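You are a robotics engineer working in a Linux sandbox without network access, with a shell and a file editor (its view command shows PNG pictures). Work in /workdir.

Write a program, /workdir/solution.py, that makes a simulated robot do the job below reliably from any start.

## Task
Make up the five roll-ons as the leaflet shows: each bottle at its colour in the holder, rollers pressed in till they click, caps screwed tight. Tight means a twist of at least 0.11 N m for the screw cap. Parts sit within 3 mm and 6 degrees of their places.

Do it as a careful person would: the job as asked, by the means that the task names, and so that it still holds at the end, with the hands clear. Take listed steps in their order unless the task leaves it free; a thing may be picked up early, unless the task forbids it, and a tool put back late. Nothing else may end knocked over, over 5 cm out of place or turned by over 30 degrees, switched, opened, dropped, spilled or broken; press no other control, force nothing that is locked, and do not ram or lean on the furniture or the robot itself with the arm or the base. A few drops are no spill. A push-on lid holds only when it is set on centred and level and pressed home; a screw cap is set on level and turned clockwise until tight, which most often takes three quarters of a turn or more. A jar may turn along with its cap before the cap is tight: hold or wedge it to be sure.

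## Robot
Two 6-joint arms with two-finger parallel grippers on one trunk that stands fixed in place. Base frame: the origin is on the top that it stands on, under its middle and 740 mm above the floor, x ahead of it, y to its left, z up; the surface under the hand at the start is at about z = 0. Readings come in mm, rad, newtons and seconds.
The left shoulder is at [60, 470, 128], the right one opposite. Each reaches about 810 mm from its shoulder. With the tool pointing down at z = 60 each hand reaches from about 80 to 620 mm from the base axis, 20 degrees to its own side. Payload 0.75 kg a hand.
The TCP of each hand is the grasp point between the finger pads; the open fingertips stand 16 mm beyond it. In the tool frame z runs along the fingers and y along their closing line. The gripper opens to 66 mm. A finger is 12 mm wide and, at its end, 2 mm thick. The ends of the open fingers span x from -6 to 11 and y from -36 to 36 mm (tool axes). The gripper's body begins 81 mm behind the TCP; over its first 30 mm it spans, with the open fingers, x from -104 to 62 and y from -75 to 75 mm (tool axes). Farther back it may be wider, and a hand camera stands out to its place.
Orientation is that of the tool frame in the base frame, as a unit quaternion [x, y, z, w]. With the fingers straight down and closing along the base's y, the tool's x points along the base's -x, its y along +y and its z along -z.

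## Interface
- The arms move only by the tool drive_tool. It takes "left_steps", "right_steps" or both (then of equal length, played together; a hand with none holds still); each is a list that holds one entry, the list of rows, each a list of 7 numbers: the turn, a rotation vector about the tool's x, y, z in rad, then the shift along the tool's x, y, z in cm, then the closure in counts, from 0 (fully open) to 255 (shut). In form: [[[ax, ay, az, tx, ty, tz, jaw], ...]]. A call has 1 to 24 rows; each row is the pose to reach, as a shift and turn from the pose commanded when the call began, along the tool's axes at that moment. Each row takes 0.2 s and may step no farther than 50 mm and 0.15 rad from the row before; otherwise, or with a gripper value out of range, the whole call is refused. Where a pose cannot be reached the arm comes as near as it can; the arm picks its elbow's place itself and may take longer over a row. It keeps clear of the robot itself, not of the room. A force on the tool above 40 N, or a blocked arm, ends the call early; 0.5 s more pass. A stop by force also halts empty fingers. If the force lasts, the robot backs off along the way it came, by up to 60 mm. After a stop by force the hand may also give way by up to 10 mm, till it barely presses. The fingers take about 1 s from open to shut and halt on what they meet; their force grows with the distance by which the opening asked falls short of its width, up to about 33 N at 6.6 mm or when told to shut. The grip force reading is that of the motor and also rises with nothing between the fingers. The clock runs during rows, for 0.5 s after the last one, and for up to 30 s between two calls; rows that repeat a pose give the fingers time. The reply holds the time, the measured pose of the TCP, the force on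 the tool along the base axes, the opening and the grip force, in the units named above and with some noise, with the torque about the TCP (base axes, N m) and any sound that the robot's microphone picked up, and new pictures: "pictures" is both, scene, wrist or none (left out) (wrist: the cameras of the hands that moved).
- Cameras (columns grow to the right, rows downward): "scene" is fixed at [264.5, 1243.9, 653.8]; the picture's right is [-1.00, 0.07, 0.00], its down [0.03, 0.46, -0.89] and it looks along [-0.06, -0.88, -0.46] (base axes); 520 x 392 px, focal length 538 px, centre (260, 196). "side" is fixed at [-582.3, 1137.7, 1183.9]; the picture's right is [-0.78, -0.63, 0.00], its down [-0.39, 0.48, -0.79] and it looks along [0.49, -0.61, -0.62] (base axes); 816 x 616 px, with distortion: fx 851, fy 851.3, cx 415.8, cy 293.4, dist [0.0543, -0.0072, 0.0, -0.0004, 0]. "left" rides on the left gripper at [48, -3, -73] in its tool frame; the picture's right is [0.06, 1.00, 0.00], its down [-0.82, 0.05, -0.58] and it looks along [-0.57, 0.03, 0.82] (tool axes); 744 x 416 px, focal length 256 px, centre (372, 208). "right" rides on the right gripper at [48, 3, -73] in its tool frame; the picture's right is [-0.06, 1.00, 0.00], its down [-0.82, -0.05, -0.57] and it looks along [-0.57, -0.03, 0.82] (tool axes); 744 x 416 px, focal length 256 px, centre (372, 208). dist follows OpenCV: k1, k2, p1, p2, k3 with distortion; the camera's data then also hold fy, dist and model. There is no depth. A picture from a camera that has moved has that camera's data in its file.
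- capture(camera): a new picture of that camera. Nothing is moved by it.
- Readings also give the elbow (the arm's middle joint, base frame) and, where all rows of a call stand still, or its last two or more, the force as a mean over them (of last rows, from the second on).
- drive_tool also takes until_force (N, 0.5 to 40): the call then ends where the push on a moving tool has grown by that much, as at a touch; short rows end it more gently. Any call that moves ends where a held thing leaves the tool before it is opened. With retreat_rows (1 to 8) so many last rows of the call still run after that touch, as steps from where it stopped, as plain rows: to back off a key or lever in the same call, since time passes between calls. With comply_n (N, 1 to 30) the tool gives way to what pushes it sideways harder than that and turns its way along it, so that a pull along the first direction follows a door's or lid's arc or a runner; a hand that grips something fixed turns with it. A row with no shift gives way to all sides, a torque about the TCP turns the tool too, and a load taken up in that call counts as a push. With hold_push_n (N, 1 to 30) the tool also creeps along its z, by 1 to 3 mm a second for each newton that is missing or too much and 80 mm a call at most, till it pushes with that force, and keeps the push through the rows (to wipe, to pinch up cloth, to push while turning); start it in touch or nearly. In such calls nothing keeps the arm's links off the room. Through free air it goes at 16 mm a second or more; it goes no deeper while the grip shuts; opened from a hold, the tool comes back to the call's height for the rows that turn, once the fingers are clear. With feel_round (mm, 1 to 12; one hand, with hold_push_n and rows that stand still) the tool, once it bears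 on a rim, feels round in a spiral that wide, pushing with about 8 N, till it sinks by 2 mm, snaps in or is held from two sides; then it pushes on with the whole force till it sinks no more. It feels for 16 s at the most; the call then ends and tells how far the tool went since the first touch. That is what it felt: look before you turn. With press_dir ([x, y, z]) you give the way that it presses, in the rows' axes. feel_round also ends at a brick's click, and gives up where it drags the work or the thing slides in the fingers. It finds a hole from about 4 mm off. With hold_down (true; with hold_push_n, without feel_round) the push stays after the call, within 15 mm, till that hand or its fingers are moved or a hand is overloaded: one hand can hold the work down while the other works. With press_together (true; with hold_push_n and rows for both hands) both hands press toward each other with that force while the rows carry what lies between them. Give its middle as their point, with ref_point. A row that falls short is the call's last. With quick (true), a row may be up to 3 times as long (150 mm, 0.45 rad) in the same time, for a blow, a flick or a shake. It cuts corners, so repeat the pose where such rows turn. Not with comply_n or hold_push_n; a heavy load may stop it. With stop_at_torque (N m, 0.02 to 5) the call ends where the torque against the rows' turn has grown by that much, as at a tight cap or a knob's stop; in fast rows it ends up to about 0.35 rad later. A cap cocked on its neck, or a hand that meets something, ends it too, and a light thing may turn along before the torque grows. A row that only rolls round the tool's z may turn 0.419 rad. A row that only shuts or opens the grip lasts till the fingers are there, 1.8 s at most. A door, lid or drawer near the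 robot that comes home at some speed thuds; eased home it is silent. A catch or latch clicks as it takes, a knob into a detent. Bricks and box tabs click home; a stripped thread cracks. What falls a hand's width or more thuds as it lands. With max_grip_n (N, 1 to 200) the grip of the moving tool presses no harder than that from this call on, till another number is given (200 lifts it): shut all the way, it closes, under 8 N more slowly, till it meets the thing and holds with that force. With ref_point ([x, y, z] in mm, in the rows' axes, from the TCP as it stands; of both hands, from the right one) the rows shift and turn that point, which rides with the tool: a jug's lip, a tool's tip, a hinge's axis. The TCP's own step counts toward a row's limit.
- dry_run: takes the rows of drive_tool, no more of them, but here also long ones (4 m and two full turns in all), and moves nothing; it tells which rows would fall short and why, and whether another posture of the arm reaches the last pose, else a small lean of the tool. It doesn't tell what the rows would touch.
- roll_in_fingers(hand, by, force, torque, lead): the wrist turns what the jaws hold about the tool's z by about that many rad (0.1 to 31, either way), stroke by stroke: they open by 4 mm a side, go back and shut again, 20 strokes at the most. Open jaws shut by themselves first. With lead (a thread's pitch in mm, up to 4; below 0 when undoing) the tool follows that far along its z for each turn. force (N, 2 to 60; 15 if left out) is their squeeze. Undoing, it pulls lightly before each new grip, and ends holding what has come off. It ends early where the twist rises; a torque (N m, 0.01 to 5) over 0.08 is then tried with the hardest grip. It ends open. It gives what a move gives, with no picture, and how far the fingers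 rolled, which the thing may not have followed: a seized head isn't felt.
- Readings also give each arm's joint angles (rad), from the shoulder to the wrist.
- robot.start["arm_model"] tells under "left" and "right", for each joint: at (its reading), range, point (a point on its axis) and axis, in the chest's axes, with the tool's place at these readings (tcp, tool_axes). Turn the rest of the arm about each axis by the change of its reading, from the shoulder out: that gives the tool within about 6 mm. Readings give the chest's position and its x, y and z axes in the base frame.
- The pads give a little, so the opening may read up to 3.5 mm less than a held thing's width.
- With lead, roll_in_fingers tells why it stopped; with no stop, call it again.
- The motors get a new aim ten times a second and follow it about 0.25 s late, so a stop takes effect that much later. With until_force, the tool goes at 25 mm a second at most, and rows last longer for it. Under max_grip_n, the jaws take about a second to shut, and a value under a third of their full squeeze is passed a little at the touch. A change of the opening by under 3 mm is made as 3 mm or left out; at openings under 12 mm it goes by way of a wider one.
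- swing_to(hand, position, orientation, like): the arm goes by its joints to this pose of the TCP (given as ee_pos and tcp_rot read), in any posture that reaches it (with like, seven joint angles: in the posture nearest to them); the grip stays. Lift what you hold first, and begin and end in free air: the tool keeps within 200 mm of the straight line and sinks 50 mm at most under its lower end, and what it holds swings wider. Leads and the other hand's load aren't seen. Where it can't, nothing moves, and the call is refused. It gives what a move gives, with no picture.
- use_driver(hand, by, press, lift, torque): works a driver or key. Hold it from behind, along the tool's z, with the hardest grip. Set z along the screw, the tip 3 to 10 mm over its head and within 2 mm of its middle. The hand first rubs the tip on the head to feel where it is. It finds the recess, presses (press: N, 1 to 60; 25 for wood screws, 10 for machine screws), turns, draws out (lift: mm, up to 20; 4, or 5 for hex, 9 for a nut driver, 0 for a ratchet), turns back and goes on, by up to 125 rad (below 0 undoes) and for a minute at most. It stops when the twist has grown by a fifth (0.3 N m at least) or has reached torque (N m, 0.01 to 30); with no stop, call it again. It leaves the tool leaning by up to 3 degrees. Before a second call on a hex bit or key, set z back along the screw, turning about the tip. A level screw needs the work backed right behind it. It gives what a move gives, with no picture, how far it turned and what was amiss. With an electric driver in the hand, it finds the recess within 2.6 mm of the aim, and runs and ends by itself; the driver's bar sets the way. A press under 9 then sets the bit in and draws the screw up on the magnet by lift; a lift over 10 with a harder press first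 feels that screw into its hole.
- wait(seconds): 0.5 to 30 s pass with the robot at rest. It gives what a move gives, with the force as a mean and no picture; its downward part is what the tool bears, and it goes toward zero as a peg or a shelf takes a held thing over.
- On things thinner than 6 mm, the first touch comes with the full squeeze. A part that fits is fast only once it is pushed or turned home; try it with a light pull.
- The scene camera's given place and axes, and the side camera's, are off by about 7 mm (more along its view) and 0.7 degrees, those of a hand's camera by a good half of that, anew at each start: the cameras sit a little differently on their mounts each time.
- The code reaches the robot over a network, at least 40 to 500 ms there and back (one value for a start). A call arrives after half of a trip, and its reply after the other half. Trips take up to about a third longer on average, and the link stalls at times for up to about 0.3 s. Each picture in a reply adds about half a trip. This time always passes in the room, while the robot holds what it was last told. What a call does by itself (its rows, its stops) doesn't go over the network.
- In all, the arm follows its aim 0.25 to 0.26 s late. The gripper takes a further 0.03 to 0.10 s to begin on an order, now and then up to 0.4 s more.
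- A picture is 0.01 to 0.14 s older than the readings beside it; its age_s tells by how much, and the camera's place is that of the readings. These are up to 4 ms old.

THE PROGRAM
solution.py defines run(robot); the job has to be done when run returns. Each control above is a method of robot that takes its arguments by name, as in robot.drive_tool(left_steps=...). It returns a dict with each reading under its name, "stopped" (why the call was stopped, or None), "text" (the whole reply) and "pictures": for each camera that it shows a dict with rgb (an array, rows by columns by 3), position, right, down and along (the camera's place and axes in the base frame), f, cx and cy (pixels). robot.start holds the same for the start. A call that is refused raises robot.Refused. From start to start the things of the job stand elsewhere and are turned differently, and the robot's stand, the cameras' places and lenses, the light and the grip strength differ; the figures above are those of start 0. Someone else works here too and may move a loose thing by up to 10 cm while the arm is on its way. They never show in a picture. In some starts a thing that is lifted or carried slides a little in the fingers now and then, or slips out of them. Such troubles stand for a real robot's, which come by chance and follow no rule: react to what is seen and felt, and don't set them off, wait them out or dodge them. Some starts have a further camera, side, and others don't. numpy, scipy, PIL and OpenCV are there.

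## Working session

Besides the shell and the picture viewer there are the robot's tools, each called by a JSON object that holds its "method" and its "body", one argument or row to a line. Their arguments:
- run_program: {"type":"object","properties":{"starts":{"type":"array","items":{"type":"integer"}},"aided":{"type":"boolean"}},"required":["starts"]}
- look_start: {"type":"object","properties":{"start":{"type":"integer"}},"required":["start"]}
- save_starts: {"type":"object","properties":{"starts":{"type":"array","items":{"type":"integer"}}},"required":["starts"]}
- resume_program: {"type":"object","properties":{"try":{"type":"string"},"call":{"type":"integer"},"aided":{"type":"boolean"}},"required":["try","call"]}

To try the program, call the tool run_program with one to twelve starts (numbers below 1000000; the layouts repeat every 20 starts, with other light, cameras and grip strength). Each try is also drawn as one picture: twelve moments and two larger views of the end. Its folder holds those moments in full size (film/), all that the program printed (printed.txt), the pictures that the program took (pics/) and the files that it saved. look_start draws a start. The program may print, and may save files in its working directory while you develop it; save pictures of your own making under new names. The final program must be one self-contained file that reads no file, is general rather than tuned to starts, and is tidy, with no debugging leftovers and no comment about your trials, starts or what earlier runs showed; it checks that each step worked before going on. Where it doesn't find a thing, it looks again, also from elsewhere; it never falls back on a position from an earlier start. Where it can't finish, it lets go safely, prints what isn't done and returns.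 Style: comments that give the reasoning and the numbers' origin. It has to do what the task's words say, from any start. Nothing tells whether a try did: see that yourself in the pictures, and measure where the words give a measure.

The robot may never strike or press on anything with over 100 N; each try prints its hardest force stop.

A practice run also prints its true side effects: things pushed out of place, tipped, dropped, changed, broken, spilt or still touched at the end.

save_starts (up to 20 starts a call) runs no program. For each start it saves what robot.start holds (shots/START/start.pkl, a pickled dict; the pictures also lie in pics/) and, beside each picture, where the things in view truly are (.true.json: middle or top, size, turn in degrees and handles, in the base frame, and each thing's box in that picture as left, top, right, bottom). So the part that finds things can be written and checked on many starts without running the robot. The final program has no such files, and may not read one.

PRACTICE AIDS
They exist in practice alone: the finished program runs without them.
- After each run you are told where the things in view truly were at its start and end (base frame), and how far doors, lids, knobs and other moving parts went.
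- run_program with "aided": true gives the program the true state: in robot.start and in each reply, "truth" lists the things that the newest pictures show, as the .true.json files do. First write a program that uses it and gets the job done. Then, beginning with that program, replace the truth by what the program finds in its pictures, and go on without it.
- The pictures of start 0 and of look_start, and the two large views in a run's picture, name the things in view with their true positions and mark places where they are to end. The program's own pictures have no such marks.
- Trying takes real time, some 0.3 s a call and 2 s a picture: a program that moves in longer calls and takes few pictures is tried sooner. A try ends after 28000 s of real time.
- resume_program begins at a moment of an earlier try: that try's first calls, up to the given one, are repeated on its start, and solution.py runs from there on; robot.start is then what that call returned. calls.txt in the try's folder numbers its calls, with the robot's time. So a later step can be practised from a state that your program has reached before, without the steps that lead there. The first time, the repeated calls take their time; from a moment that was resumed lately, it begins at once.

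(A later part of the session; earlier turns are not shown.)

```bash
cd /workdir/dev && cat p2_see.py
```

```text
from p1_arm import *  # DEV
# ---------------------------------------------------------------- the things

# All sizes were measured in hand-camera pictures. The holder's frame lies on the table under its middle,
# with x along the pockets in the order of their colour patches.
COLOURS = 'red', 'yellow', 'green', 'blue', 'purple'
HOLDER_LENGTH, HOLDER_WIDTH, HOLDER_TOP = 296.0, 76.0, 32.0
PITCH, POCKET, POCKET_Y, POCKET_FLOOR, PATCH_Y = 58.0, 34.7, 5.85, 8.0, -24.6
TRAY, RACK = 4.0, 11.0  # the heights at which parts stand on them
THREAD_LEAD, THREAD_TURN = 2.45, 6 * np.pi  # a cap sinks 7.4 mm in three turns


def ring(radius, z, count=40):
    a = np.arange(count) * 2 * np.pi / count
    return np.c_[radius * np.cos(a), radius * np.sin(a), np.full(count, z)]


def lathe(*profile):
    return np.vstack([ring(radius, z) for radius, z in profile])


def square(half, corner, z):
    corners = ring(corner, z, 20) @ rot(UP * np.pi / 20).T
    return corners + np.sign(corners) * [half - corner, half - corner, 0]


class Kind:
    """A kind of part, in a frame at the middle of its foot.

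    solids: convex hulls that make up its outline, from the foot up; eye: the hull of a mark on its top;
    hold: height of the grip, which the fingertips pass by 6 mm; shoulder: height at which it narrows;
    mouth and seat: height of its foot over the bottle's when it enters and when it is home.
    """

    def __init__(self, name, width, solids, eye, hold, shoulder, mouth, seat):
        self.name, self.width, self.solids, self.eye = name, width, solids, eye
        self.hold, self.shoulder, self.mouth, self.seat = hold, shoulder, mouth, seat
        self.height = max(solid[:, 2].max() for solid in solids)
        self.opening = width + 14  # room for a 3 mm miss, yet clear of the neighbours

    def grasp(self, foot, heading, lean):
        R = upright(heading, lean)
        return Pose(foot + UP * self.hold - R[:, 2] * 10, R)

    def edges(self, view, pose):
        return [(*silhouette(view, pose, solids), any_edge, 0.0) for solids in (self.solids, [self.eye])]


BALL = np.vstack([ring(6.5 * np.cos(a), 20.5 + 6.5 * np.sin(a)) for a in np.linspace(0.28, 1.5, 6)])
BOTTLE = Kind('bottle', 32.0, [np.vstack([square(16, 5, 1), square(16, 5, 54), ring(10.5, 58)]), lathe((10.5, 58), (10.5, 72))],
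              eye=ring(8.0, 72.0), hold=36.0, shoulder=54.0, mouth=HOLDER_TOP - POCKET_FLOOR, seat=0.0)
ROLLER = Kind('roller', 19.0, [lathe((6.8, 3), (6.8, 8.5)), lathe((9.5, 8.5), (9.5, 19.4), (7.2, 22.3)), BALL],
              eye=BALL, hold=18.5, shoulder=19.4, mouth=72.0, seat=63.0)  # so held, the fingertips stay over the neck
CAP = Kind('cap', 28.8, [lathe((14.4, 0), (14.4, 32.7), (13.3, 34.6))],
           eye=ring(13.3, 34.6), hold=18.0, shoulder=32.7, mouth=90.0, seat=60.0)
KINDS = BOTTLE, ROLLER, CAP  # the leaflet's order


def stack(count):
    """The solids of a roll-on that has its first 'count' parts, in the bottle's frame."""
    return [solid + UP * kind.seat for kind in KINDS[:count] for solid in kind.solids]


# ---------------------------------------------------------------- fitting outlines to pictures

def hsv(rgb):
    return np.moveaxis(cv2.cvtColor(np.float32(rgb) / 255, cv2.COLOR_RGB2HSV), -1, 0)


def colour_of(rgb):
    """Index into COLOURS for each pixel, or -1. The bands are wide enough for the cameras' colour casts."""
    h, s, v = hsv(rgb)
    bands = [(s > 0.55) & ((h < 16) | (h > 345)), (s > 0.62) & (h > 28) & (h < 60), (s > 0.35) & (h > 80) & (h < 150),
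             (s > 0.35) & (h > 190) & (h < 240), (s > 0.25) & (h > 255) & (h < 325)]
    return np.select([band & (v > 0.08) for band in bands], range(5), -1)


class View:
    """A picture, its camera's pose, and a mask of the pixels that nothing known stands in front of."""

    def __init__(self, picture, camera):
        self.image = cv2.GaussianBlur(np.float32(picture['rgb']), (0, 0), 0.7)
        self.f, self.centre, self.camera = picture['f'], np.array([picture['cx'], picture['cy']]) - 0.5, camera
        self.free = np.zeros(self.image.shape[:2], np.uint8)
        self.free[3:-3, 3:-3] = 1

    def placed(self, camera):
        """The same picture with another camera pose and a mask of its own."""
        view = copy.copy(self)
        view.camera, view.free = camera, self.free.copy()
        return view

    def project(self, points):
        c = (points - self.camera.p) @ self.camera.R
        return c[..., :2] / np.maximum(c[..., 2:], 5.0) * self.f + self.centre

    def on_plane(self, uv, z):
        uv = np.atleast_2d(uv)
        rays = np.c_[(uv - self.centre) / self.f, np.ones(len(uv))] @ self.camera.R.T
        return self.camera.p + rays * (z - self.camera.p[2]) / np.minimum(rays[:, 2:], -0.05)

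    def sample(self, uv, image=None):
        uv = np.float32(uv)
        return cv2.remap(self.image if image is None else image, uv[..., 0], uv[..., 1], cv2.INTER_LINEAR)

    def sees(self, uv):
        return self.sample(uv if uv.ndim == 3 else uv[None], self.free).reshape(uv.shape[:-1]) > 0

    def colours(self, points):
        """The colours at those of the points that are in sight, as a picture of one row."""
        uv = self.project(points)
        return self.sample(uv[None])[:, self.sees(uv)]

    def hide(self, points):
        hull = np.int32(cv2.convexHull(np.float32(self.project(points))))
        cv2.fillPoly(self.free, [hull], 0)
        cv2.polylines(self.free, [hull], True, 0, 5)


# An outline is a list of (model points, their normals in the picture, gate, bias in pixels).
# The gate says from the colours just inside and outside whether an edge can be the one meant.

def any_edge(inside, outside):
    return np.ones(inside.shape[:-1], bool)


def normals(view, pose, points, along):
    t = unit(view.project(pose(points + 0.01 * along)) - view.project(pose(points)) + 1e-9)
    return np.c_[-t[:, 1], t[:, 0]]


def rectangle(view, pose, middle, size, counts):
    points, along = [], []
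    for nx, ny in ((1, 0), (-1, 0), (0, 1), (0, -1)):
        length, count = (size[1], counts[0]) if nx else (size[0], counts[1])
        for t in np.linspace(-1, 1, count) * (length / 2 - 2):
            points.append(np.add(middle, [nx * size[0] / 2 - ny * t, ny * size[1] / 2 + nx * t, 0]))
            along.append([-ny, nx, 0])
    return np.array(points), normals(view, pose, np.array(points), np.array(along))


def silhouette(view, pose, solids):
    """Points about 3 pixels apart round the joint outline of some convex solids."""
    flats = [np.float32(view.project(pose(solid))) for solid in solids]
    hulls = [cv2.convexHull(flat, returnPoints=False)[:, 0] for flat in flats]
    points, outward = [], []
    for k, solid in enumerate(solids):
        loop = np.r_[hulls[k], hulls[k][0]]
        sides = np.diff(flats[k][loop], axis=0)
        way = np.r_[0, np.cumsum(np.linalg.norm(sides, axis=1))]
        at = np.linspace(0, way[-1], int(np.clip(way[-1] / 3, 24, 150)), endpoint=False)
        i = np.searchsorted(way, at, 'right') - 1
        share = ((at - way[i]) / (way[i + 1] - way[i]))[:, None]
        found = solid[loop[i]] * (1 - share) + solid[loop[i + 1]] * share
        keep = np.ones(len(found), bool)
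        for other in set(range(len(solids))) - {k}:
            keep &= [cv2.pointPolygonTest(flats[other][hulls[other]], (float(u), float(v)), True) < -1
                     for u, v in view.project(pose(found))]
        points.append(found[keep])
        outward.append(unit(sides[i][keep])[:, ::-1] * [1, -1])
    return np.vstack(points), np.vstack(outward)


def find_edges(view, uv, normal, width, gate):
    """The best edge within 'width' pixels along each normal: its offset, whether there is one, its strength."""
    steps = np.arange(-width - 3, width + 3.01, 0.5)
    line = uv[:, None] + steps[None, :, None] * normal[:, None]
    beside = normal[:, None, ::-1] * [1, -1]
    profile = (view.sample(line) + view.sample(line + beside) + view.sample(line - beside)) / 3
    strength = np.linalg.norm(profile[:, 7:-5] - profile[:, 5:-7], axis=2)
    ok = np.zeros_like(strength, bool)
    ok[:, 1:-1] = (strength[:, 1:-1] >= strength[:, :-2]) & (strength[:, 1:-1] > strength[:, 2:])
    ok &= gate(profile[:, :-12], profile[:, 12:]) & view.sees(line[:, 6:-6]) & (strength > 3)
    steps = steps[6:-6]
    best = np.argmax(ok * np.sqrt(strength) / (1 + (steps / (1.5 * width)) ** 2), axis=1)
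    row, i = np.arange(len(uv)), np.clip(best, 1, len(steps) - 2)
    a, b, c = strength[row, i - 1], strength[row, i], strength[row, i + 1]
    return steps[i] + 0.25 * (a - c) / np.minimum(a - 2 * b + c, -1e-6), ok[row, best], b


def fit(view, outline, prior, sigma, widths, start=None):
    """The pose at which an outline lies best on the picture's edges, held to the prior by sigma (three
    shifts, three turns). The search narrows through 'widths'. The pose carries how many points found an edge
    within a pixel (count), their share of those in sight (support), and the fit's information matrix."""
    pose, pull = (start or prior).nudged(np.zeros(6)), np.diag(1 / np.square(sigma))
    for width in widths:
        pieces = []
        for points, normal, gate, bias in outline(view, pose):
            if len(points):
                uv = view.project(pose(points))
                shift, found, strength = find_edges(view, uv + bias * normal, normal, width, gate)
                pieces.append((points, normal, np.sum(uv * normal, axis=1) + shift, found, strength, view.sees(uv)))
        points, normal, target, found, strength, seen = map(np.concatenate, zip(*pieces))

        def miss(trial):
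            return np.sum(view.project(trial(points)) * normal, axis=1) - target

        for _ in range(3):
            r = miss(pose)
            J = np.array([(miss(pose.nudged(step * 1e-4)) - r) / 1e-4 for step in np.eye(6)]).T
            weight = found * strength / (strength + 6) / (1 + (r / (0.3 * width)) ** 2) ** 1.5
            info = J.T @ (J * weight[:, None])
            pose = pose.nudged(-np.linalg.solve(info + pull, J.T @ (weight * r) + pull @ pose.minus(prior)))
    pose.count = int(np.sum(found & seen & (np.abs(miss(pose)) < 1.0)))
    pose.support, pose.info = pose.count / max(seen.sum(), 0.5 * len(seen)), info
    return pose


def best_of(poses):
    return max(poses, key=lambda pose: pose.support)


# ---------------------------------------------------------------- outlines

# Three straight edges of a finger's tip as its own camera sees them (tool frame, the +y finger, shut).
FINGER_EDGES = np.array([[[8.66, 3.11, 13.6], [14.67, 15.75, -16.0]], [[5.5, 0.0, 16.3], [0.0, 0.08, 15.6]],
                         [[-2.78, 0.37, 12.6], [-18.57, 4.68, -31.6]]])
# Two hulls that cover a finger in that camera's picture.
FINGER_HULLS = (np.array([[8.2, 0, 16.5], [8.2, 2.2, 16.5], [-1.6, 0, 16], [17.5, 21.5, -29], [-25, 6.5, -50],
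                          [-25, 40, -50], [17.5, 8, -29]]),
                np.array([[17.5, 8, -29], [22, 30, -36], [20, 80, -30], [-25, 6.5, -50], [-25, 80, -50],
                          [25, 10, -60], [25, 80, -60], [0, 8, -75]]))


def finger_outline(gap):
    def black_on_light(inside, outside):
        return (inside.mean(-1) < np.minimum(0.5 * outside.mean(-1), 65)) & (outside.mean(-1) > 45)

    def outline(view, pose):
        pieces = []
        for sign, ((a, b), count, way) in itertools.product((1, -1), zip(FINGER_EDGES, (16, 6, 16), (-1, 1, 1))):
            points = (np.linspace(a, b, count) + SIDEWAYS * gap / 2) * [1, sign, 1]
            pieces.append((points, normals(view, pose, points, (b - a) * [1, sign, 1] * sign * way), black_on_light, 0.0))
        return pieces
    return outline


def patch_outline(view, pose):
    def gate(k):
        return lambda inside, outside: (colour_of(inside) == k) & (colour_of(outside) < 0) & (outside.max(-1) > 40)
    return [(*rectangle(view, pose, [(k - 2) * PITCH, PATCH_Y, HOLDER_TOP + 0.45], (32, 15), (6, 12)), gate(k), 0.0)
            for k in range(5)]


def holder_outline(view, pose):
    """The patches, the top's rim and the pockets, whose chamfered edges show half a pixel inside."""
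    def plain(inside, outside):
        return (colour_of(inside) < 0) & (colour_of(outside) < 0) & (np.minimum(inside.max(-1), outside.max(-1)) > 38)
    rim = (*rectangle(view, pose, UP * HOLDER_TOP, (HOLDER_LENGTH, HOLDER_WIDTH), (16, 50)), plain, 0.0)
    pockets = [(*rectangle(view, pose, [(k - 2) * PITCH, POCKET_Y, HOLDER_TOP], (POCKET, POCKET), (8, 8)), plain, -0.55)
               for k in range(5)]
    return patch_outline(view, pose) + [rim] + pockets


def stack_outline(count):
    """What stands out of the holder of a roll-on that has its first 'count' parts."""
    def outline(view, pose):
        top = KINDS[count - 1]
        points, normal = silhouette(view, pose, stack(count))
        shown = points[:, 2] > BOTTLE.mouth + 4
        pieces = [(points[shown], normal[shown]), silhouette(view, pose, [top.eye + UP * top.seat])]
        if top is not BOTTLE:
            pieces.append(silhouette(view, pose, [solid + UP * top.seat for solid in top.solids[top is ROLLER:]]))
        return [(*piece, any_edge, 0.0) for piece in pieces]
    return outline


# ---------------------------------------------------------------- finding things

def blobs(mask, least):
    mask = cv2.morphologyEx(np.uint8(mask), cv2.MORPH_OPEN, np.ones((3, 3)))
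    contours = cv2.findContours(mask, cv2.RETR_EXTERNAL, cv2.CHAIN_APPROX_NONE)[0]
    return [np.float32(contour[:, 0]) for contour in contours if cv2.contourArea(contour) >= least]


def spot_holder(view):
    """A rough pose from the longest row of 32 x 15 mm patches in the right order, or None."""
    colours, marks, row = colour_of(view.image), [], []
    for k in range(5):
        for contour in blobs(colours == k, 40):
            flat = np.float32(view.on_plane(contour, HOLDER_TOP)[:, :2])
            middle, (a, b), angle = cv2.minAreaRect(flat)
            if 24 < max(a, b) < 42 and 10 < min(a, b) < 21 and cv2.contourArea(flat) > 0.75 * a * b:
                marks.append((k, np.array(middle), np.radians(angle + 90 * (a < b))))
    for (k, middle, angle), (k2, middle2, _) in itertools.combinations(marks, 2):
        step = (middle2 - middle) / max(k2 - k, 1e-3)
        if 48 < np.linalg.norm(step) < 70 and abs(np.sin(angle - np.arctan2(step[1], step[0]))) < 0.3:
            row = max(row, [mark for mark in marks if apart(middle + (mark[0] - k) * step, mark[1]) < 9], key=len)
    if len(row) < 2:
        return None
    step, middle = np.polyfit([mark[0] - 2 for mark in row], [mark[1] for mark in row], 1)
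    R = rot(UP * np.arctan2(step[1], step[0]))
    middle = view.camera.p + (np.r_[middle, HOLDER_TOP] - view.camera.p) * PITCH / np.linalg.norm(step)
    return Pose(middle - R @ [0, PATCH_Y, HOLDER_TOP], R)


def fit_holder(view, guess, tilt=0.003, height=1.0):
    """The holder's pose near a guess. The patches can't be mistaken, so they go first if enough is seen of them."""
    level, sigma = standing([*guess.p[:2], 0], guess.yaw), [20, 20, height, tilt, tilt, 0.1]
    pose = fit(view, patch_outline, level, sigma, (10, 6, 3), guess)
    if pose.count < 30:
        pose = fit(view, holder_outline, level, [3, 3, height, tilt, tilt, 0.01], (5, 3), guess)
    return fit(view, holder_outline, level, sigma, (2.5, 2, 2), pose)


def fit_standing(view, kind, guess):
    """An upright part near a guess. A fit may stick on what a part mirrors, so the best of several is taken."""
    prior, sigma = standing(guess.p, guess.yaw), [2.5, 2.5, 1.5, 0.003, 0.003, 0.1 if kind is BOTTLE else 1e-3]
    if kind is ROLLER and guess.p[2] > RACK / 2:  # its stem is hidden in the rack or the neck
        kind = copy.copy(ROLLER)
        kind.solids = ROLLER.solids[1:]
    return best_of(fit(view, kind.edges, prior, sigma, widths, Pose(prior.p + shift, prior.R))
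                   for shift in (0, *ring(1.5, 0, 4)) for widths in ((4, 3, 2), (8, 5, 3, 2)))


def rough_bottles(view, colour):
    """Upright bottles fitted to the blobs of a colour that have about a bottle's size."""
    def gate(inside, outside):
        return (colour_of(inside) == colour) & (colour_of(outside) != colour)

    def outline(view, pose):
        return [(*silhouette(view, pose, BOTTLE.solids), gate, 0.0)]

    for contour in blobs((colour_of(view.image) == colour) & (view.free > 0), 150):
        moments = cv2.moments(cv2.convexHull(contour))
        p = view.on_plane(np.array([moments['m10'], moments['m01']]) / moments['m00'], 46)[0]
        if 500 < moments['m00'] * ((p - view.camera.p) @ view.camera.R[:, 2] / view.f) ** 2 < 5000:
            yield best_of(fit(view, outline, standing([*p[:2], TRAY], yaw), [8, 8, 1, 0.003, 0.003, 0.3],
                              (12, 8, 5, 3, 2)) for yaw in np.arange(4) * np.pi / 8)


def rough_rounds(view, kind, z):
    """Likely middles of caps' tops or rollers' balls at height z, in the picture laid flat at that height.
    Round a cap's top all edges face its middle. A roller has such edges too, though faint on the pale table,
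    and its mirror ball is full of edges that run every way."""
    scale = max(0.5, (view.camera.p[2] - z) / 300)
    grid = np.arange(-260, 261) * scale
    middle = view.on_plane(view.centre - [0, 90], z)[0]
    xs, ys = np.meshgrid(middle[0] + grid, middle[1] + grid)
    uv = view.project(np.dstack([xs, ys, np.full(xs.shape, z)]))
    flat, free = view.sample(uv), cv2.erode(view.sample(uv, view.free), np.ones((3, 3)))
    gx, gy = cv2.Sobel(flat, -1, 1, 0) / 8, cv2.Sobel(flat, -1, 0, 1) / 8
    xx, yy, xy = (np.sum(product, axis=2) for product in (gx * gx, gy * gy, gx * gy))
    weight = free / (xx + yy + 9.0)  # any edge clear of the grain counts as one
    level, slanted, either = (xx - yy) * weight, 2 * xy * weight, (xx + yy) * weight
    reach = int((kind.width / 2 + 2) / scale)
    kx, ky = np.meshgrid(*[np.arange(-reach, reach + 1) * scale] * 2)
    r, angle = np.hypot(kx, ky), 2 * np.arctan2(ky, kx)

    def mean(image, region, factor=1.0):
        return cv2.filter2D(image, -1, region * factor / region.sum())

    band = np.abs(r - 14) < 1.5 * max(scale, 0.8) if kind is CAP else np.abs(r - 7.5) < 3
    score = mean(level, band, np.cos(angle)) + mean(slanted, band, np.sin(angle))
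    if kind is ROLLER:
        score = (score + mean(either, r < 6.5) - np.hypot(mean(level, r < 6.5), mean(slanted, r < 6.5))) / 2
    peaks = np.argwhere((score == cv2.dilate(score, np.ones((2 * reach + 1,) * 2))) & (score > 0.38))
    return [np.array([xs[i, j], ys[i, j], z]) for i, j in sorted(peaks, key=lambda ij: -score[tuple(ij)])[:14]]


def on_blue_tray(view, p):
    """Whether the blue within 45 mm of p lies round it, and not only to one side."""
    around = np.vstack([ring(radius, TRAY, 60) for radius in range(15, 46, 5)]) + [p[0], p[1], 0]
    uv = view.project(around)
    blue = np.float32(around[view.sees(uv) & (colour_of(view.sample(uv[None]))[0] == COLOURS.index('blue')), :2])
    return len(blue) > 10 and cv2.pointPolygonTest(cv2.convexHull(blue), (float(p[0]), float(p[1])), True) > -3


def looks_like(view, kind, pose):
    """Whether the colours within a fitted outline are the part's: a cap's top is gold, or mirrors the lamp;
    a roller is grey all over, and its ball is mottled and not much darker than its shoulder, unlike a hole."""
    if kind is BOTTLE:
        return True
    radii, z = ((3, 7, 11), kind.height) if kind is CAP else ((1.5, 3, 4.5), 24)
    top, shoulder = view.colours(pose(np.vstack([ring(r, z, 16) for r in radii]))), view.colours(pose(ring(8.6, 20.5)))
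    if top.size < 100 or not shoulder.size:
        return False
    hue, saturation, light = hsv(top)
    if kind is CAP:
        return np.mean((hue > 20) & (hue < 70) & (saturation > 0.3) | (light > 0.85)) > 0.6
    return (max(np.median(saturation), np.median(hsv(shoulder)[1])) < 0.4 and light.std() > 0.1 * light.mean()
            and 0.45 < np.median(light) / np.median(hsv(shoulder)[2]) < 1.4 and pose.support > 0.62)


def spot(view, kind):
    """The parts of a kind that stand in the picture, each with its neighbours and, if a bottle, its colour."""
    if kind is BOTTLE:
        mark, rough = 40.0, [(pose.p + UP * 40, pose.yaw, k) for k in range(5) for pose in rough_bottles(view, k)]
    else:
        mark = 34.0 if kind is CAP else 22.0
        rough = [(p, 0.0, None) for p in rough_rounds(view, kind, mark + TRAY)]
    parts = []
    for p, yaw, colour in rough:
        foot = TRAY / 2 if kind is BOTTLE else 0.0 if not on_blue_tray(view, p) else RACK if kind is ROLLER else TRAY
        part = fit_standing(view, kind, standing(view.on_plane(view.project(p), foot + mark)[0] - UP * mark, yaw))
        part.colour = colour
        if part.support > 0.45 and looks_like(view, kind, part):
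            parts.append(part)
    for part in parts:
        part.neighbours = [other for other in parts if apart(other.p, part.p) > kind.width / 2]
    return parts


def is_bare(view, p, radius):
    """Whether the picture shows plain, light table all round p: no edge, no tray, nothing lying there."""
    grid = np.arange(-radius, radius + 1, 3.0)
    xs, ys = np.meshgrid(p[0] + grid, p[1] + grid)
    uv = view.project(np.dstack([xs, ys, 0 * xs]))
    patch, seen = view.sample(uv), view.sees(uv)
    if seen.mean() < 0.9:
        return False
    _, saturation, value = hsv(patch)
    steps = np.hypot(*np.gradient(value))[seen] / np.median(value)
    return steps.max() < 0.08 and np.median(saturation) < 0.5 and np.median(value) > 0.2
```

```bash
cd /workdir/dev && cat y9.py; cat tr.py; cat show.py; ls /workdir
```

```text
import sys,glob,os,re,numpy as np
from rec import load
for d in sorted(glob.glob(f'/workdir/runs/{sys.argv[1]}*')):
    n=0; line=''; prev=None
    for name,k,r in load(os.path.basename(d)):
        if name=='note':
            if k[0]=='state' and line: print(d[-2:],line[-int(sys.argv[2]):]); line=''
            continue
        if name in('start','refused'): continue
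        n+=1
        if name=='capture': continue
        side='left' if 'left_steps' in k else 'right'; Mz=r[side+'_moment'][2]
        if 'stop_at_torque' in k:
            m=re.search(r'row (\d+)',r['stopped'] or ''); rows=len(k[side+'_steps'][0])
            line+=('' if prev=='T' else ' |%.2f g%.0f:'%(Mz0,r[side+'_grasp_force']))+' %s%s(%.2f)'%((m[1]+('!' if 'torque' in r['stopped'] else 'X')+'/') if m else '',rows,Mz); prev='T'
        else: prev=None
        Mz0=Mz
    if line: print(d[-2:],line[-int(sys.argv[2]):])
"""tr.py RUN a b : trace lines by call number;  tr.py RUN : troubles"""
import sys,glob,re
for d in sorted(glob.glob(f'/workdir/runs/{sys.argv[1]}*')):
    L=open(d+'/trace.txt').read().split('\n')
    if len(sys.argv)==2:
        print(d.split('/')[-1],L[-2]); cur=''; last=None
        for l in L:
            if re.match(r' *\d+ +add\(',l): cur=l.strip()
            if '!!' in l:
                key=(l[:4],l[l.index('Trouble') if 'Trouble' in l else 0:])
                if key!=last: print('   ',cur,'|',l.strip()[:150])
                last=key
    else:
        a,b=int(sys.argv[2]),int(sys.argv[3])
        for l in L:
            if l[:4].strip().isdigit() and a<=int(l[:4])<=b and not re.search(r'grip_for|-> None$|search ->|!! add',l): print(l.replace("'stop_at_torque', 'hold_push_n', 'press_dir'","T").replace("'hold_push_n', 'press_dir'","P")[:int(sys.argv[4]) if len(sys.argv)>4 else 190])
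import sys,numpy as np
from rec import load
np.set_printoptions(precision=2,suppress=True,linewidth=220)
run,a,b=sys.argv[1],int(sys.argv[2]),int(sys.argv[3])
n=0
for name,k,r in load(run):
    if name=='note':
        if a<=n<=b: print('   #',*k)
        continue
    if name=='refused':
        if a<=n<=b: print('REFUSED',k['name'],r)
        continue
    if name!='start': n+=1
    if not a<=n<=b or name=='start': continue
    if name=='capture': print(n,'cap',k['camera']); continue
    side=k.get('hand') or ('left' if 'left_steps' in k else 'right')
    o={x:y for x,y in k.items() if 'steps' not in x and x!='hand'}
    rows=k.get(side+'_steps',[[]])[0]
    if name=='dry_run': print(n,name,r.get('text')); continue
    print(n,side[0],name[:5],len(rows),np.round(rows[-1],2) if rows else '',o or '','->',np.array(r[side+'_ee_pos']),'F',np.array(r[side+'_wrist_force']),'Mz',r[side+'_moment'][2],'gap',r[side+'_finger_gap'],r['stopped'] or '', r.get('sound',''))
    if len(sys.argv)>4:
        print('     ',' | '.join(l for l in r['text'].split('\n') if not l.startswith(('left_','right_','chest','clock','left joints','right joints'))), np.array(r[side+'_joint angles']))
dev
m_left.jpg
m_right.jpg
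m_scene.jpg
m_side.jpg
mont.py
ov.py
pics
reach.py
runs
shots
solution.py
start0
v1.jpg
v1.png
v2.jpg
```

```bash
cd /workdir/dev && python y9.py 031 150 | head -70; python tr.py 031
```

```text
49  |-0.05 g34: 22(0.10) 22(0.07) |-0.03 g34: 22(0.06) 22(0.10) |0.03 g33: 22(0.07) 22(0.04) |0.03 g33: 21!/22(-0.08) |0.09 g33: 3!/22(-0.05)
49  |-0.09 g33: 22(0.10) 21(0.07) |0.00 g33: 22(0.07) 22(0.05) |-0.07 g34: 22(0.09) 22(0.07) |0.05 g33: 22!/22(-0.08) |0.05 g33: 3!/22(0.00)
49  |-0.06 g33: 22(0.05) 20(0.06) |0.03 g33: 22(0.07) 22(0.06) |0.04 g33: 22(0.06) 22(0.05) |-0.02 g32: 22!/22(-0.09) |0.05 g33: 2!/22(0.00)
49  |-0.06 g32: 22(0.04) 19(0.10) |0.01 g33: 22(0.07) 22(0.05) |-0.04 g32: 22(0.07) 22(0.09) |-0.02 g33: 22(0.25) 5!/22(-0.01) |-0.06 g32: 3!/22(-0.07)
49  |-0.02 g33: 22(0.11) 19(0.07) |0.03 g33: 22(0.02) 22(0.05) |0.02 g33: 22(0.08) 22(0.09) |0.04 g33: 22(0.25) 4!/22(-0.07) |0.08 g33: 3!/22(-0.08)
52  |-0.02 g33: 22(0.07) |0.07 g32: 22(0.11) 22(0.08) |0.05 g33: 22(0.05) 22(0.08) |-0.01 g33: 22(0.06) 22!/22(-0.01) |0.02 g33: 3!/22(-0.01)
52  |0.03 g33: 22(0.08) 6(0.04) |-0.04 g33: 22(0.04) 22(0.11) |0.02 g33: 22(0.07) 22(0.08) |0.03 g34: 22(0.06) 16!/22(-0.07) |0.02 g33: 3!/22(-0.08)
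52  |0.02 g33: 20(0.11) |0.05 g33: 22(0.03) 22(0.02) |0.00 g33: 22(0.07) 22(0.06) |0.05 g33: 22(0.10) 22(0.19) |0.06 g33: 3!/22(-0.05)
52  |-0.02 g33: 22(0.07) 22(0.10) |0.06 g33: 22(0.10) 22(0.09) |-0.03 g33: 22(0.05) 22(0.05) |0.00 g33: 20!/22(-0.04) |0.06 g33: 3!/22(-0.06)
52  |-0.01 g33: 22(0.09) 22(0.08) |0.06 g33: 22(0.09) 22(0.06) |0.02 g33: 22(0.07) 22(0.08) |0.10 g33: 22!/22(-0.05) |0.08 g33: 3!/22(-0.07)
53 0.03 g24: 12(0.05) |-0.05 g24: 12(0.09) |0.05 g24: 12(0.07) |0.08 g24: 12(0.13) |-0.04 g24: 12(0.07) |0.02 g24: 12!/13(-0.07) |-0.02 g24: 3!/13(-0.06)
53  |0.08 g24: 22(0.09) 8(0.07) |0.06 g24: 22(0.10) 22(0.12) |0.05 g24: 22(0.03) 22(0.06) |-0.04 g24: 22(0.07) 13!/22(-0.06) |0.04 g24: 3!/22(-0.08)
53  |-0.02 g25: 22(0.09) 8(0.07) |-0.01 g24: 22(0.09) 22(0.06) |0.04 g24: 22(0.05) 22(0.10) |-0.05 g24: 22(0.07) 13!/22(-0.03) |0.03 g24: 3!/22(-0.06)
53  |0.07 g24: 22(0.12) 1(0.07) |0.07 g24: 22(0.12) 22(0.13) |0.02 g24: 22(0.08) 22(0.09) |0.04 g24: 22(0.11) 22(0.38) |0.05 g24: 4!/22(-0.07)
53  |0.07 g24: 22(0.12) |0.07 g24: 22(0.06) 22(0.09) |-0.04 g24: 22(0.10) 22(0.09) |0.05 g24: 22(0.09) 22(0.18) |0.09 g24: 3!/22(-0.06)
58  |-0.02 g26: 22(0.03) 21(0.07) |0.06 g26: 22(0.08) 22(0.04) |0.06 g26: 22(0.07) 21(0.06) |0.01 g26: 22(0.23) 12X/22(-0.09)
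58  |0.04 g26: 3!/22(-0.08)
58  |0.00 g26: 3!/22(-0.07)
58  |0.00 g26: 3!/22(-0.04)
58  |-0.06 g26: 3!/22(-0.09)
58  |-0.03 g26: 3!/22(-0.07)
59  |0.03 g22: 22(0.10) 9(0.09) |0.05 g22: 22(0.04) 21(0.11) |0.04 g23: 22(0.08) 22(0.05) |0.07 g22: 22(0.10) 13!/22(-0.07) |0.00 g22: 3!/22(-0.03)
59  |-0.02 g22: 22(0.10) 9(0.11) |0.05 g22: 22(0.13) 22(0.03) |0.08 g22: 22(0.12) 22(0.11) |0.03 g22: 22(0.07) 15!/22(-0.03) |0.09 g22: 4!/22(-0.05)
59  |0.06 g22: 22(0.08) 10(0.09) |-0.05 g22: 22(0.06) 22(0.09) |0.06 g22: 22(0.10) 22(0.09) |0.05 g22: 22(0.07) 11!/22(-0.02) |-0.06 g22: 3!/22(-0.06)
59  g22: 14(0.13) |0.05 g23: 22(0.07) 22(0.08) |0.00 g22: 22(0.05) 22(0.05) |0.04 g22: 22(0.07) 22(0.06) |0.01 g22: 7!/22(-0.06) |-0.04 g21: 3!/22(-0.04)
59  |-0.01 g22: 4!/14(-0.04) |0.03 g22: 3!/22(-0.09)
59 g22: 14(0.11) |0.02 g22: 22(0.08) 22(0.08) |0.04 g22: 22(0.09) 22(0.10) |0.02 g22: 22(0.07) 22(0.09) |0.05 g22: 10!/22(-0.03) |-0.01 g22: 3!/22(-0.12)
61  |-0.08 g33: 18(0.10) |0.06 g33: 22(0.12) 22(0.07) |0.04 g33: 22(0.09) 22(0.11) |0.07 g33: 22(0.07) 22(0.19) |0.05 g33: 3!/22(-0.06)
61  |0.00 g33: 19(0.09) |0.00 g33: 22(0.10) 22(0.11) |-0.04 g32: 22(0.06) 22(0.07) |0.06 g33: 22(0.09) 22(0.27) |0.03 g33: 4!/22(-0.05)
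61  |0.04 g33: 20(0.08) |0.02 g33: 22(0.10) 22(0.13) |-0.05 g34: 22(0.09) 22(0.05) |-0.07 g33: 22(0.08) 22(0.36) |0.03 g33: 3!/22(0.00)
61  |-0.05 g33: 21(0.06) |0.02 g33: 22(0.08) 22(0.11) |0.05 g33: 22(0.06) 22(0.10) |-0.07 g34: 22(0.14) 22!/22(-0.04) |0.01 g33: 3!/22(-0.08)
61  |-0.04 g33: 12(0.11) |0.02 g33: 12(0.14) |-0.06 g33: 12(0.12) |-0.02 g33: 12(0.12) |-0.03 g33: 12(0.13) |-0.05 g33: 13(0.11) |-0.07 g33: 5!/13(-0.01)
62  |0.02 g34: 22(0.06) 18(0.07) |0.04 g34: 22(0.09) 22(0.04) |-0.02 g33: 22(0.09) 22(0.10) |-0.03 g33: 22(0.20) 11X/22(-0.05)
62  |-0.04 g33: 3!/22(-0.04) |0.05 g33: 3!/22(-0.01)
62  |-0.03 g33: 4!/22(-0.04) |0.05 g33: 3!/22(-0.05)
62  |0.04 g33: 4!/22(-0.04) |0.02 g34: 4!/22(-0.03)
62  |0.10 g33: 22(0.06) 9(0.13) |0.03 g33: 22(0.10) 22(0.09) |0.05 g33: 22(0.08) 22(0.07) |0.03 g33: 22(0.09) 12!/22(-0.08) |-0.04 g33: 3!/22(-0.07)
62  |-0.04 g33: 22(0.08) 9(0.07) |0.06 g33: 22(0.04) 22(0.08) |0.06 g33: 22(0.05) 22(0.09) |0.02 g33: 22(0.08) 11!/22(-0.01) |0.07 g33: 3!/22(-0.09)
62  |-0.09 g33: 22(0.10) 8(0.06) |0.04 g33: 22(0.07) 22(0.09) |0.05 g33: 22(0.07) 22(0.10) |-0.01 g33: 22(0.09) 13!/22(-0.07) |0.05 g33: 3!/22(-0.04)
62  |0.04 g33: 22(0.07) 8(0.06) |0.04 g33: 22(0.08) 22(0.11) |0.07 g33: 22(0.07) 22(0.09) |-0.03 g33: 22(0.05) 14!/22(-0.09) |0.04 g33: 3!/22(-0.04)
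63  |-0.02 g33: 22(0.11) 10(0.14) |-0.06 g33: 22(0.08) 22(0.15) |0.00 g33: 22(0.04) 22(0.10) |0.08 g33: 22(0.08) 11!/22(-0.07) |0.03 g34: 3!/22(-0.06)
63  |-0.07 g33: 22(0.08) 11(0.11) |-0.02 g33: 22(0.09) 22(0.13) |0.04 g33: 22(0.05) 22(0.04) |-0.05 g32: 22(0.09) 13!/22(-0.10) |0.00 g33: 3!/22(-0.06)
63  |-0.01 g33: 16(0.11) |0.02 g33: 22(0.14) 22(0.09) |-0.01 g33: 22(0.07) 22(0.07) |-0.04 g33: 22(0.05) 22(0.09) |0.09 g33: 5!/22(-0.07)
63  |0.00 g33: 16(0.10) |0.05 g33: 22(0.11) 22(0.06) |0.00 g32: 22(0.08) 22(0.08) |-0.05 g33: 22(0.06) 22(0.07) |0.04 g33: 6!/22(-0.05)
63  |0.10 g33: 17(0.11) |-0.07 g33: 22(0.14) 22(0.07) |0.04 g33: 22(0.09) 22(0.08) |0.04 g32: 22(0.11) 22(0.23) |-0.05 g33: 4!/22(-0.08)
64  |-0.04 g33: 19(0.03) |0.04 g33: 22(0.06) 22(0.08) |0.05 g33: 22(0.09) 21(0.07) |0.05 g33: 22(0.07) 22(0.22) |0.05 g33: 3!/22(-0.01)
64  |0.05 g33: 19(0.02) |0.03 g34: 22(0.07) 22(0.07) |0.05 g33: 22(0.10) 22(0.10) |-0.01 g33: 22(0.04) 22(0.23) |0.04 g33: 3!/22(-0.03)
64  |-0.04 g32: 20(0.03) |0.04 g33: 22(0.10) 22(0.09) |0.02 g33: 22(0.05) 22(0.08) |-0.03 g33: 22(0.06) 22!/22(-0.05) |0.00 g33: 3!/22(0.00)
64  |0.05 g33: 22(0.11) 5(0.08) |0.08 g33: 22(0.09) 22(0.09) |0.01 g33: 22(0.09) 22(0.07) |0.06 g33: 22(0.13) 16!/22(-0.07) |0.06 g33: 3!/22(-0.08)
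64  |0.00 g32: 22(0.07) 4(0.07) |-0.03 g33: 22(0.05) 22(0.07) |0.06 g32: 22(0.09) 22(0.08) |0.01 g32: 22(0.12) 17!/22(-0.06) |-0.02 g33: 3!/22(-0.05)
65  |0.06 g29: 22(0.08) 2(0.04) |0.03 g29: 22(0.09) 22(0.10) |0.00 g29: 22(0.09) 22(0.09) |0.03 g29: 22(0.14) 19!/22(-0.09) |0.03 g29: 3!/22(-0.03)
65  |0.03 g29: 22(0.12) 3(0.13) |0.04 g29: 22(0.07) 22(0.13) |0.03 g29: 22(0.09) 22(0.11) |0.01 g29: 22(0.10) 18!/22(-0.06) |-0.09 g29: 3!/22(-0.05)
65  |0.00 g29: 22(0.12) 4(0.07) |-0.05 g29: 22(0.10) 22(0.07) |0.02 g28: 22(0.11) 22(0.09) |0.00 g30: 22(0.11) 17!/22(-0.03) |0.01 g29: 3!/22(-0.04)
65  |-0.04 g29: 22(0.13) 5(0.12) |0.00 g29: 22(0.09) 22(0.08) |0.03 g29: 22(0.11) 22(0.05) |0.04 g29: 22(0.08) 16!/22(-0.07) |0.05 g29: 3!/22(-0.05)
65 .11) |-0.03 g29: 9(0.07) |0.01 g29: 8(0.08) |-0.10 g29: 8(0.11) |-0.07 g29: 8(0.09) |-0.02 g29: 9(0.10) |-0.02 g29: 7!/9(-0.06) |0.03 g29: 3!/9(-0.08)
68 7) |0.07 g33: 10(0.10) |-0.07 g33: 10(0.12) |-0.03 g33: 10(0.11) |-0.05 g33: 10(0.12) |0.06 g33: 10(0.10) |-0.07 g34: 10(0.23) |0.05 g33: 3!/10(-0.04)
68 .03 g34: 11(0.07) |-0.02 g33: 12(0.05) |-0.05 g33: 10(0.13) |-0.03 g32: 10(0.12) |0.04 g33: 11(0.12) |-0.01 g33: 11!/11(-0.09) |0.09 g33: 3!/11(-0.10)
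68  |-0.09 g33: 22(0.06) 4(0.07) |0.04 g33: 22(0.10) 22(0.07) |0.01 g33: 22(0.10) 22(0.05) |0.08 g34: 22(0.07) 16!/22(-0.06) |0.02 g33: 3!/22(-0.05)
68  |-0.05 g33: 22(0.06) 3(0.06) |-0.03 g33: 22(0.10) 22(0.12) |-0.04 g33: 22(0.05) 22(0.12) |0.04 g33: 22(0.10) 18!/22(-0.05) |0.05 g32: 3!/22(-0.07)
68  |0.00 g33: 22(0.05) 2(0.11) |0.01 g33: 22(0.07) 22(0.08) |0.08 g34: 22(0.05) 22(0.09) |-0.10 g33: 22(0.12) 18!/22(-0.02) |0.04 g33: 3!/22(-0.07)
71  |-0.08 g25: 21(0.08) |0.05 g25: 22(0.06) 22(0.07) |0.04 g25: 22(0.06) 22(0.12) |-0.03 g25: 22(0.06) 22!/22(-0.07) |0.06 g26: 3!/22(-0.07)
71  |0.03 g25: 20(0.06) |-0.01 g25: 22(0.08) 22(0.08) |-0.06 g25: 22(0.07) 22(0.05) |0.00 g25: 22(0.09) 22!/22(-0.03) |0.04 g25: 3!/22(0.00)
71 g24: 14(0.06) |-0.01 g25: 22(0.08) 22(0.03) |0.05 g25: 22(0.07) 22(0.08) |0.04 g25: 22(0.11) 22(0.07) |0.01 g25: 9!/22(-0.04) |-0.07 g25: 3!/22(-0.04)
71 5: 14(0.07) |-0.01 g24: 22(0.02) 22(0.08) |-0.01 g25: 22(0.07) 22(0.08) |-0.01 g25: 22(0.11) 22(0.06) |0.06 g25: 9!/22(-0.08) |-0.02 g25: 3!/22(-0.03)
71 22(0.07) 22(0.09) |0.02 g25: 22(0.06) 22(0.09) |-0.05 g25: 22(0.06) 22(0.08) |-0.02 g25: 7!/22(-0.06) |0.05 g25: 8!/22(-0.06) |0.01 g20: 11X/22(-0.07)
71  |-0.04 g25: 4!/15(-0.04) |0.02 g25: 4!/22(-0.08)
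031_start49 real 2568 cpu 24
031_start52 real 2558 cpu 24
031_start53 real 2645 cpu 24
031_start58 real 1467 cpu 18
    454 add(cap,0) | 522   !! screw Trouble('the cap slipped in the fingers')
    526 add(cap,0) | 542   !! screw Trouble('there is no room to turn the cap')
    546 add(cap,0) | 559   !! screw Trouble('there is no room to turn the cap')
    563 add(cap,0) | 577   !! screw Trouble('there is no room to turn the cap')
    581 add(cap,0) | 594   !! screw Trouble('there is no room to turn the cap')
    598 add(cap,0) | 613   !! screw Trouble('there is no room to turn the cap')
031_start59 real 2655 cpu 28
    807 add(cap,3) | 907   !! inspect Trouble('a move was refused: row 1 steps farther than a row can; nothing moved')
031_start61 real 2860 cpu 27
031_start62 real 2861 cpu 27
    483 add(cap,0) | 543   !! screw Trouble('the cap slipped in the fingers')
    549 add(cap,0) | 575   !! screw Trouble('the cap stalls before it is down')
    582 add(cap,0) | 602   !! screw Trouble('the cap stalls before it is down')
031_start63 real 2389 cpu 22
031_start64 real 2337 cpu 23
031_start65 real 2526 cpu 26
031_start68 real 2883 cpu 27
031_start71 real 2505 cpu 23
    627 add(cap,2) | 661   !! take Trouble('the cap is no longer there')
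    884 add(cap,4) | 1005   !! screw Trouble('the cap slipped in the fingers')
```

```bash
cd /workdir/dev && python tr.py 031_start71 975 1040 200; echo; python tr.py 031_start58 505 545 200
```

```text
 975   let_go(L) -> <152.3 137.4 99.1 y-56> F[-0.6  2.7 -1.2] gap42.5  
 982   close_on(L,cap,<153.4 135.8 70.7 y0>) -> gap 27.9 held <0.6 0.0 28.8 y-180>
 983      ~ [T] <153.6 135.3 97.7 y102> F[-1.5  0.2  5.4] gap27.8   q5 -0.06
 984      ~ [T] <153.7 136.3 96.5 y-55> F[-0.9 -0.6  7.7] gap27.8   q5 -2.81
 986   let_go(L) -> <153.0 139.7 97.3 y-56> F[-0.4  1.4 -0.9] gap42.8  
 991   close_on(L,cap,<153.4 135.8 68.5 y0>) -> gap 27.5 held <0.8 0.0 28.5 y-180>
 992      ~ [T] <153.8 134.2 96.4 y-141> F[-0.7  0.7  0.6] gap27.2 stopped in row 7 (left hand): the torque grew by the amount asked; the commanded pose is now th  q5 1.96
 993   let_go(L) -> <153.8 134.3 96.4 y-141> F[ 0.  -0.7 -0.7] gap42.2  
 997   close_on(L,cap,<153.4 135.8 68.3 y0>) -> gap 27.9 held <-0.7 0.0 28.3 y180>
 998      ~ [T] <147.8 129.2 96.4 y-135> F[-0.7 -0.6  1.1] gap24.4 stopped in row 8 (left hand): the torque grew by the amount asked; the commanded pose is now th  q5 2.11
 999   let_go(L) -> <147.9 130.1 96.4 y-134> F[-1.1  0.5  1.4] gap42.4  
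1004   close_on(L,cap,<153.4 135.8 68.3 y0>) -> gap 27.9 held <-0.8 0.0 29.0 y-180>
1005      ~ [T] <141.8 127.8 97.3 y-155> F[-1.1 -1.2  0. ] gap0.0 stopped in row 11 (left hand): the held thing left the tool; the commanded pose is now the meas  q5 1.76
1005   !! screw Trouble('the cap slipped in the fingers')
1005 clear_hands()
1008  find_holder_again(L) -> <248.6 68.4 0.0 y142>
1008 add(cap,4)
1008  grab(L,cap,<153.4 134.9 68.0 y142>,-0.00,4.05,4)
1015   close_on(L,cap,<152.9 134.7 66.5 y142 s0.93 n168>) -> gap 27.8 held <0.2 0.0 29.5 y180>
1015  screw(L,4,<153.4 134.9 8.0 y142>,-0.00)
1016      ~ [T] <151.7 132.9 95.7 y37> F[ 0.4  0.  -0.5] gap27.5 stopped in row 4 (left hand): the torque grew by the amount asked; the commanded pose is now th  q5 -1.20
1017   let_go(L) -> <151.7 133.0 95.7 y37> F[ 1.4 -1.8  0.9] gap42.5  
1022   close_on(L,cap,<153.4 134.9 68.0 y0>) -> gap 28.1 held <0.9 0.0 26.7 y180>
1023      ~ [T] <153.4 132.9 93.7 y-116> F[ 0.3 -0.4  1.7] gap27.2 stopped in row 4 (left hand): the torque grew by the amount asked; the commanded pose is now th  q5 2.41
1024  screw -> turned 20.5
1025   let_go(L) -> <153.6 133.4 93.7 y-113> F[-0.8 -0.4  1. ] gap42.2  
1031  inspect(L,cap,4,-0.00,4.05) -> <153.8 135.9 6.5 y142 s0.88 n166> yaw -0.3 true yaw -1 tilt 0

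 507   close_on(R,cap,<278.3 15.1 71.9 y0>) -> gap 27.3 held <-0.6 0.0 28.3 y180>
 508      ~ [T] <280.1 15.1 98.7 y-120> F[ 0.9 -2.3  3. ] gap27.3   q5 0.10
 509      ~ [T] <279.7 15.7 97.2 y90> F[1.6 1.  7.9] gap27.3   q5 2.73
 511   let_go(R) -> <279.3 14.1 97.0 y90> F[-1.3 -2.   0.7] gap43.0  
 520   close_on(R,cap,<278.3 15.1 69.8 y0>) -> gap 28.0 held <2.9 0.0 28.2 y180>
 521      ~ [T] <279.4 14.9 96.2 y-112> F[-0.8 -0.5  4.9] gap27.3   q5 -0.03
 522      ~ [T] <263.3 15.7 95.6 y178> F[1.  3.9 1.6] gap0.0 stopped in row 12 (right hand): the held thing left the tool; the commanded pose is now the mea  q5 1.21
 522   !! screw Trouble('the cap slipped in the fingers')
 522 clear_hands()
 526  find_holder_again(L) -> <224.9 117.3 0.0 y121>
 526 add(cap,0)
 527  grab(R,cap,<279.8 14.9 69.0 y121>,-0.00,3.68,0)
 539   close_on(R,cap,<278.6 14.5 67.8 y121 s0.94 n170>) -> gap 27.3 held <-2.2 0.0 30.0 y-180>
 539  screw(R,0,<279.8 14.9 8.0 y121>,-0.00)
 540      ~ [T] <281.2 15.4 97.6 y23> F[3.8 7.4 3.7] gap27.6 stopped in row 3 (right hand): the torque grew by the amount asked; the commanded pose is now t  q5 -2.40
 542   let_go(R) -> <280.1 12.5 98.8 y24> F[-1.1 -4.5 -0.9] gap42.7  
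 542   !! screw Trouble('there is no room to turn the cap')
 542 clear_hands()
```

```bash
cd /workdir/dev && python show.py 031_start71 990 1006 | cut -c1-330; python show.py 031_start58 518 523 v | cut -c1-420
```

```text
990 l drive 1 [ 0.01  0.01  0.    0.03 -0.08 -0.57 90.  ]  -> [154.9 132.9  96.8] F [ 0.6 -1.6 -1.5] Mz 0.0 gap 42.8  
991 l drive 2 [  0.   0.   0.   0.   0.   0. 255.]  -> [155.1 133.2  97.3] F [-0.3  0.3 -0.7] Mz -0.02 gap 27.5  
992 l drive 22 [  0.    -0.     2.75   0.     0.     0.   255.  ] {'stop_at_torque': 0.17, 'hold_push_n': 4, 'press_dir': [0.0023534272677355706, -0.0033250138865156386, 0.9999917027969532]} -> [154.9 131.   96.8] F [-0.7  0.7  0.6] Mz -0.06 gap 27.2 stopped in row 7 (left hand): the torque grew by the amount asked; the commande
993 l drive 2 [ 0.  0.  0.  0.  0.  0. 90.]  -> [154.9 131.1  96.8] F [ 0.  -0.7 -0.7] Mz -0.05 gap 42.2  
994 l drive 7 [-0.01 -0.03 -0.87  0.05  0.26  0.5  90.  ]  -> [155.1 133.8  92.6] F [ 0.5  1.7 -0.5] Mz -0.04 gap 42.2  
995 l drive 1 [ 0.    0.02  0.01  0.18  0.06 -0.58 90.  ]  -> [153.9 132.8  92.5] F [ 0.6  0.2 -0.6] Mz -0.02 gap 42.2  
996 l drive 1 [ 0.01  0.01  0.01 -0.   -0.04 -0.42 90.  ]  -> [154.6 132.1  96.7] F [ 0.7 -2.8 -1.4] Mz 0.06 gap 42.2  
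997 l drive 2 [  0.   0.   0.   0.   0.   0. 255.]  -> [154.6 132.   97. ] F [ 1.6 -2.3 -0.8] Mz 0.05 gap 27.9  
998 l drive 22 [ -0.    -0.     2.75   0.     0.     0.   255.  ] {'stop_at_torque': 0.17, 'hold_push_n': 4, 'press_dir': [-0.004615342968513216, 0.0011084263229592024, 0.9999887349367339]} -> [148.9 126.   96.8] F [-0.7 -0.6  1.1] Mz -0.06 gap 24.4 stopped in row 8 (left hand): the torque grew by the amount asked; the commanded
999 l drive 2 [ 0.  0.  0.  0.  0.  0. 90.]  -> [149.  126.9  96.8] F [-1.1  0.5  1.4] Mz 0.08 gap 42.4  
1000 l drive 6 [-0.02 -0.04 -0.75 -0.9   0.08  0.42 90.  ]  -> [154.8 133.7  92.7] F [0.4 0.3 1.2] Mz -0.03 gap 42.4  
1001 l drive 1 [ 0.    0.02 -0.01  0.14  0.04 -0.67 90.  ]  -> [153.9 135.   92.6] F [ 0.1 -1.1 -2.1] Mz -0.04 gap 42.4  
1002 l drive 1 [ 0.01  0.01  0.02  0.31  0.21 -0.4  90.  ]  -> [154.3 133.8  96.3] F [ 0.4 -0.9 -2.3] Mz 0.0 gap 42.4  
1003 l drive 1 [-0.01 -0.01  0.    0.03  0.05  0.44 90.  ]  -> [154.6 132.   97.9] F [-1.2  3.5 -1.1] Mz 0.01 gap 42.4  
1004 l drive 2 [  0.   0.   0.   0.   0.   0. 255.]  -> [154.6 131.8  97.6] F [-1.4  4.3  1.3] Mz 0.01 gap 27.9  
1005 l drive 22 [  0.    -0.     2.75  -0.     0.     0.   255.  ] {'stop_at_torque': 0.17, 'hold_push_n': 4, 'press_dir': [0.001119377668154918, 0.0011077347998955079, 0.9999987599578557]} -> [142.9 124.5  97.7] F [-1.1 -1.2  0. ] Mz -0.07 gap 0.0 stopped in row 11 (left hand): the held thing left the tool; the commanded pose i
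1006 l drive 3 [  0.01   0.04   0.01   0.49  -0.28  -8.46 255.  ]  -> [139.4 123.8 174.4] F [-1.2 -0.5 -2.2] Mz 0.02 gap 0.0  
518 r drive 1 [-0.    0.01  0.    0.23 -0.01  0.15 90.  ]  -> [279.1  19.6  99.3] F [1.  2.5 1.5] Mz 0.04 gap 43.0  
       [ 1.14  0.67  0.    1.    0.02  1.45 -2.77]
519 r drive 1 [-0.01 -0.02  0.   -0.42  0.19  0.6  90.  ]  -> [277.6  15.9  96. ] F [-2.   0.6  0. ] Mz 0.03 gap 43.0  
       [ 1.14  0.67  0.    1.01  0.02  1.46 -2.77]
520 r drive 2 [  0.   0.   0.   0.   0.   0. 255.]  -> [276.9  14.4  95.6] F [-2.  -3.5  1.6] Mz 0.01 gap 28.0  
       [ 1.14  0.67  0.    1.01  0.02  1.46 -2.77]
521 r drive 22 [ -0.    -0.     2.75  -0.     0.     0.   255.  ] {'stop_at_torque': 0.17, 'hold_push_n': 4, 'press_dir': [0.008046632187496955, -0.0026190169047312873, 0.9999641955894679]} -> [279.1  16.8  93.8] F [-0.8 -0.5  4.9] Mz 0.23 gap 27.3  
       [ 1.14  0.67  0.    1.02  0.02  1.44 -0.03]
522 r drive 22 [  0.02   0.     2.76   0.3    0.01  -0.06 255.  ] {'stop_at_torque': 0.17, 'hold_push_n': 4, 'press_dir': [0.008046632187496955, -0.0026190169047312873, 0.9999641955894679]} -> [262.9  17.6  93.3] F [1.  3.9 1.6] Mz -0.09 gap 0.0 stopped in row 12 (right hand): the held thing left the tool; the commanded pose is now the measured one 
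      stopped in row 12 (right hand): the held thing left the tool; the commanded pose is now the measured one [1.16 0.67 0.   1.02 0.04 1.47 1.21]
523 r drive 3 [  0.01   0.    -0.01   0.28   0.    -7.86 255.  ]  -> [261.9  17.1 174.9] F [-3.4 -8.  -2.4] Mz 0.0 gap 0.0  
       [1.16 0.68 0.   0.73 0.04 1.75 1.21]
```

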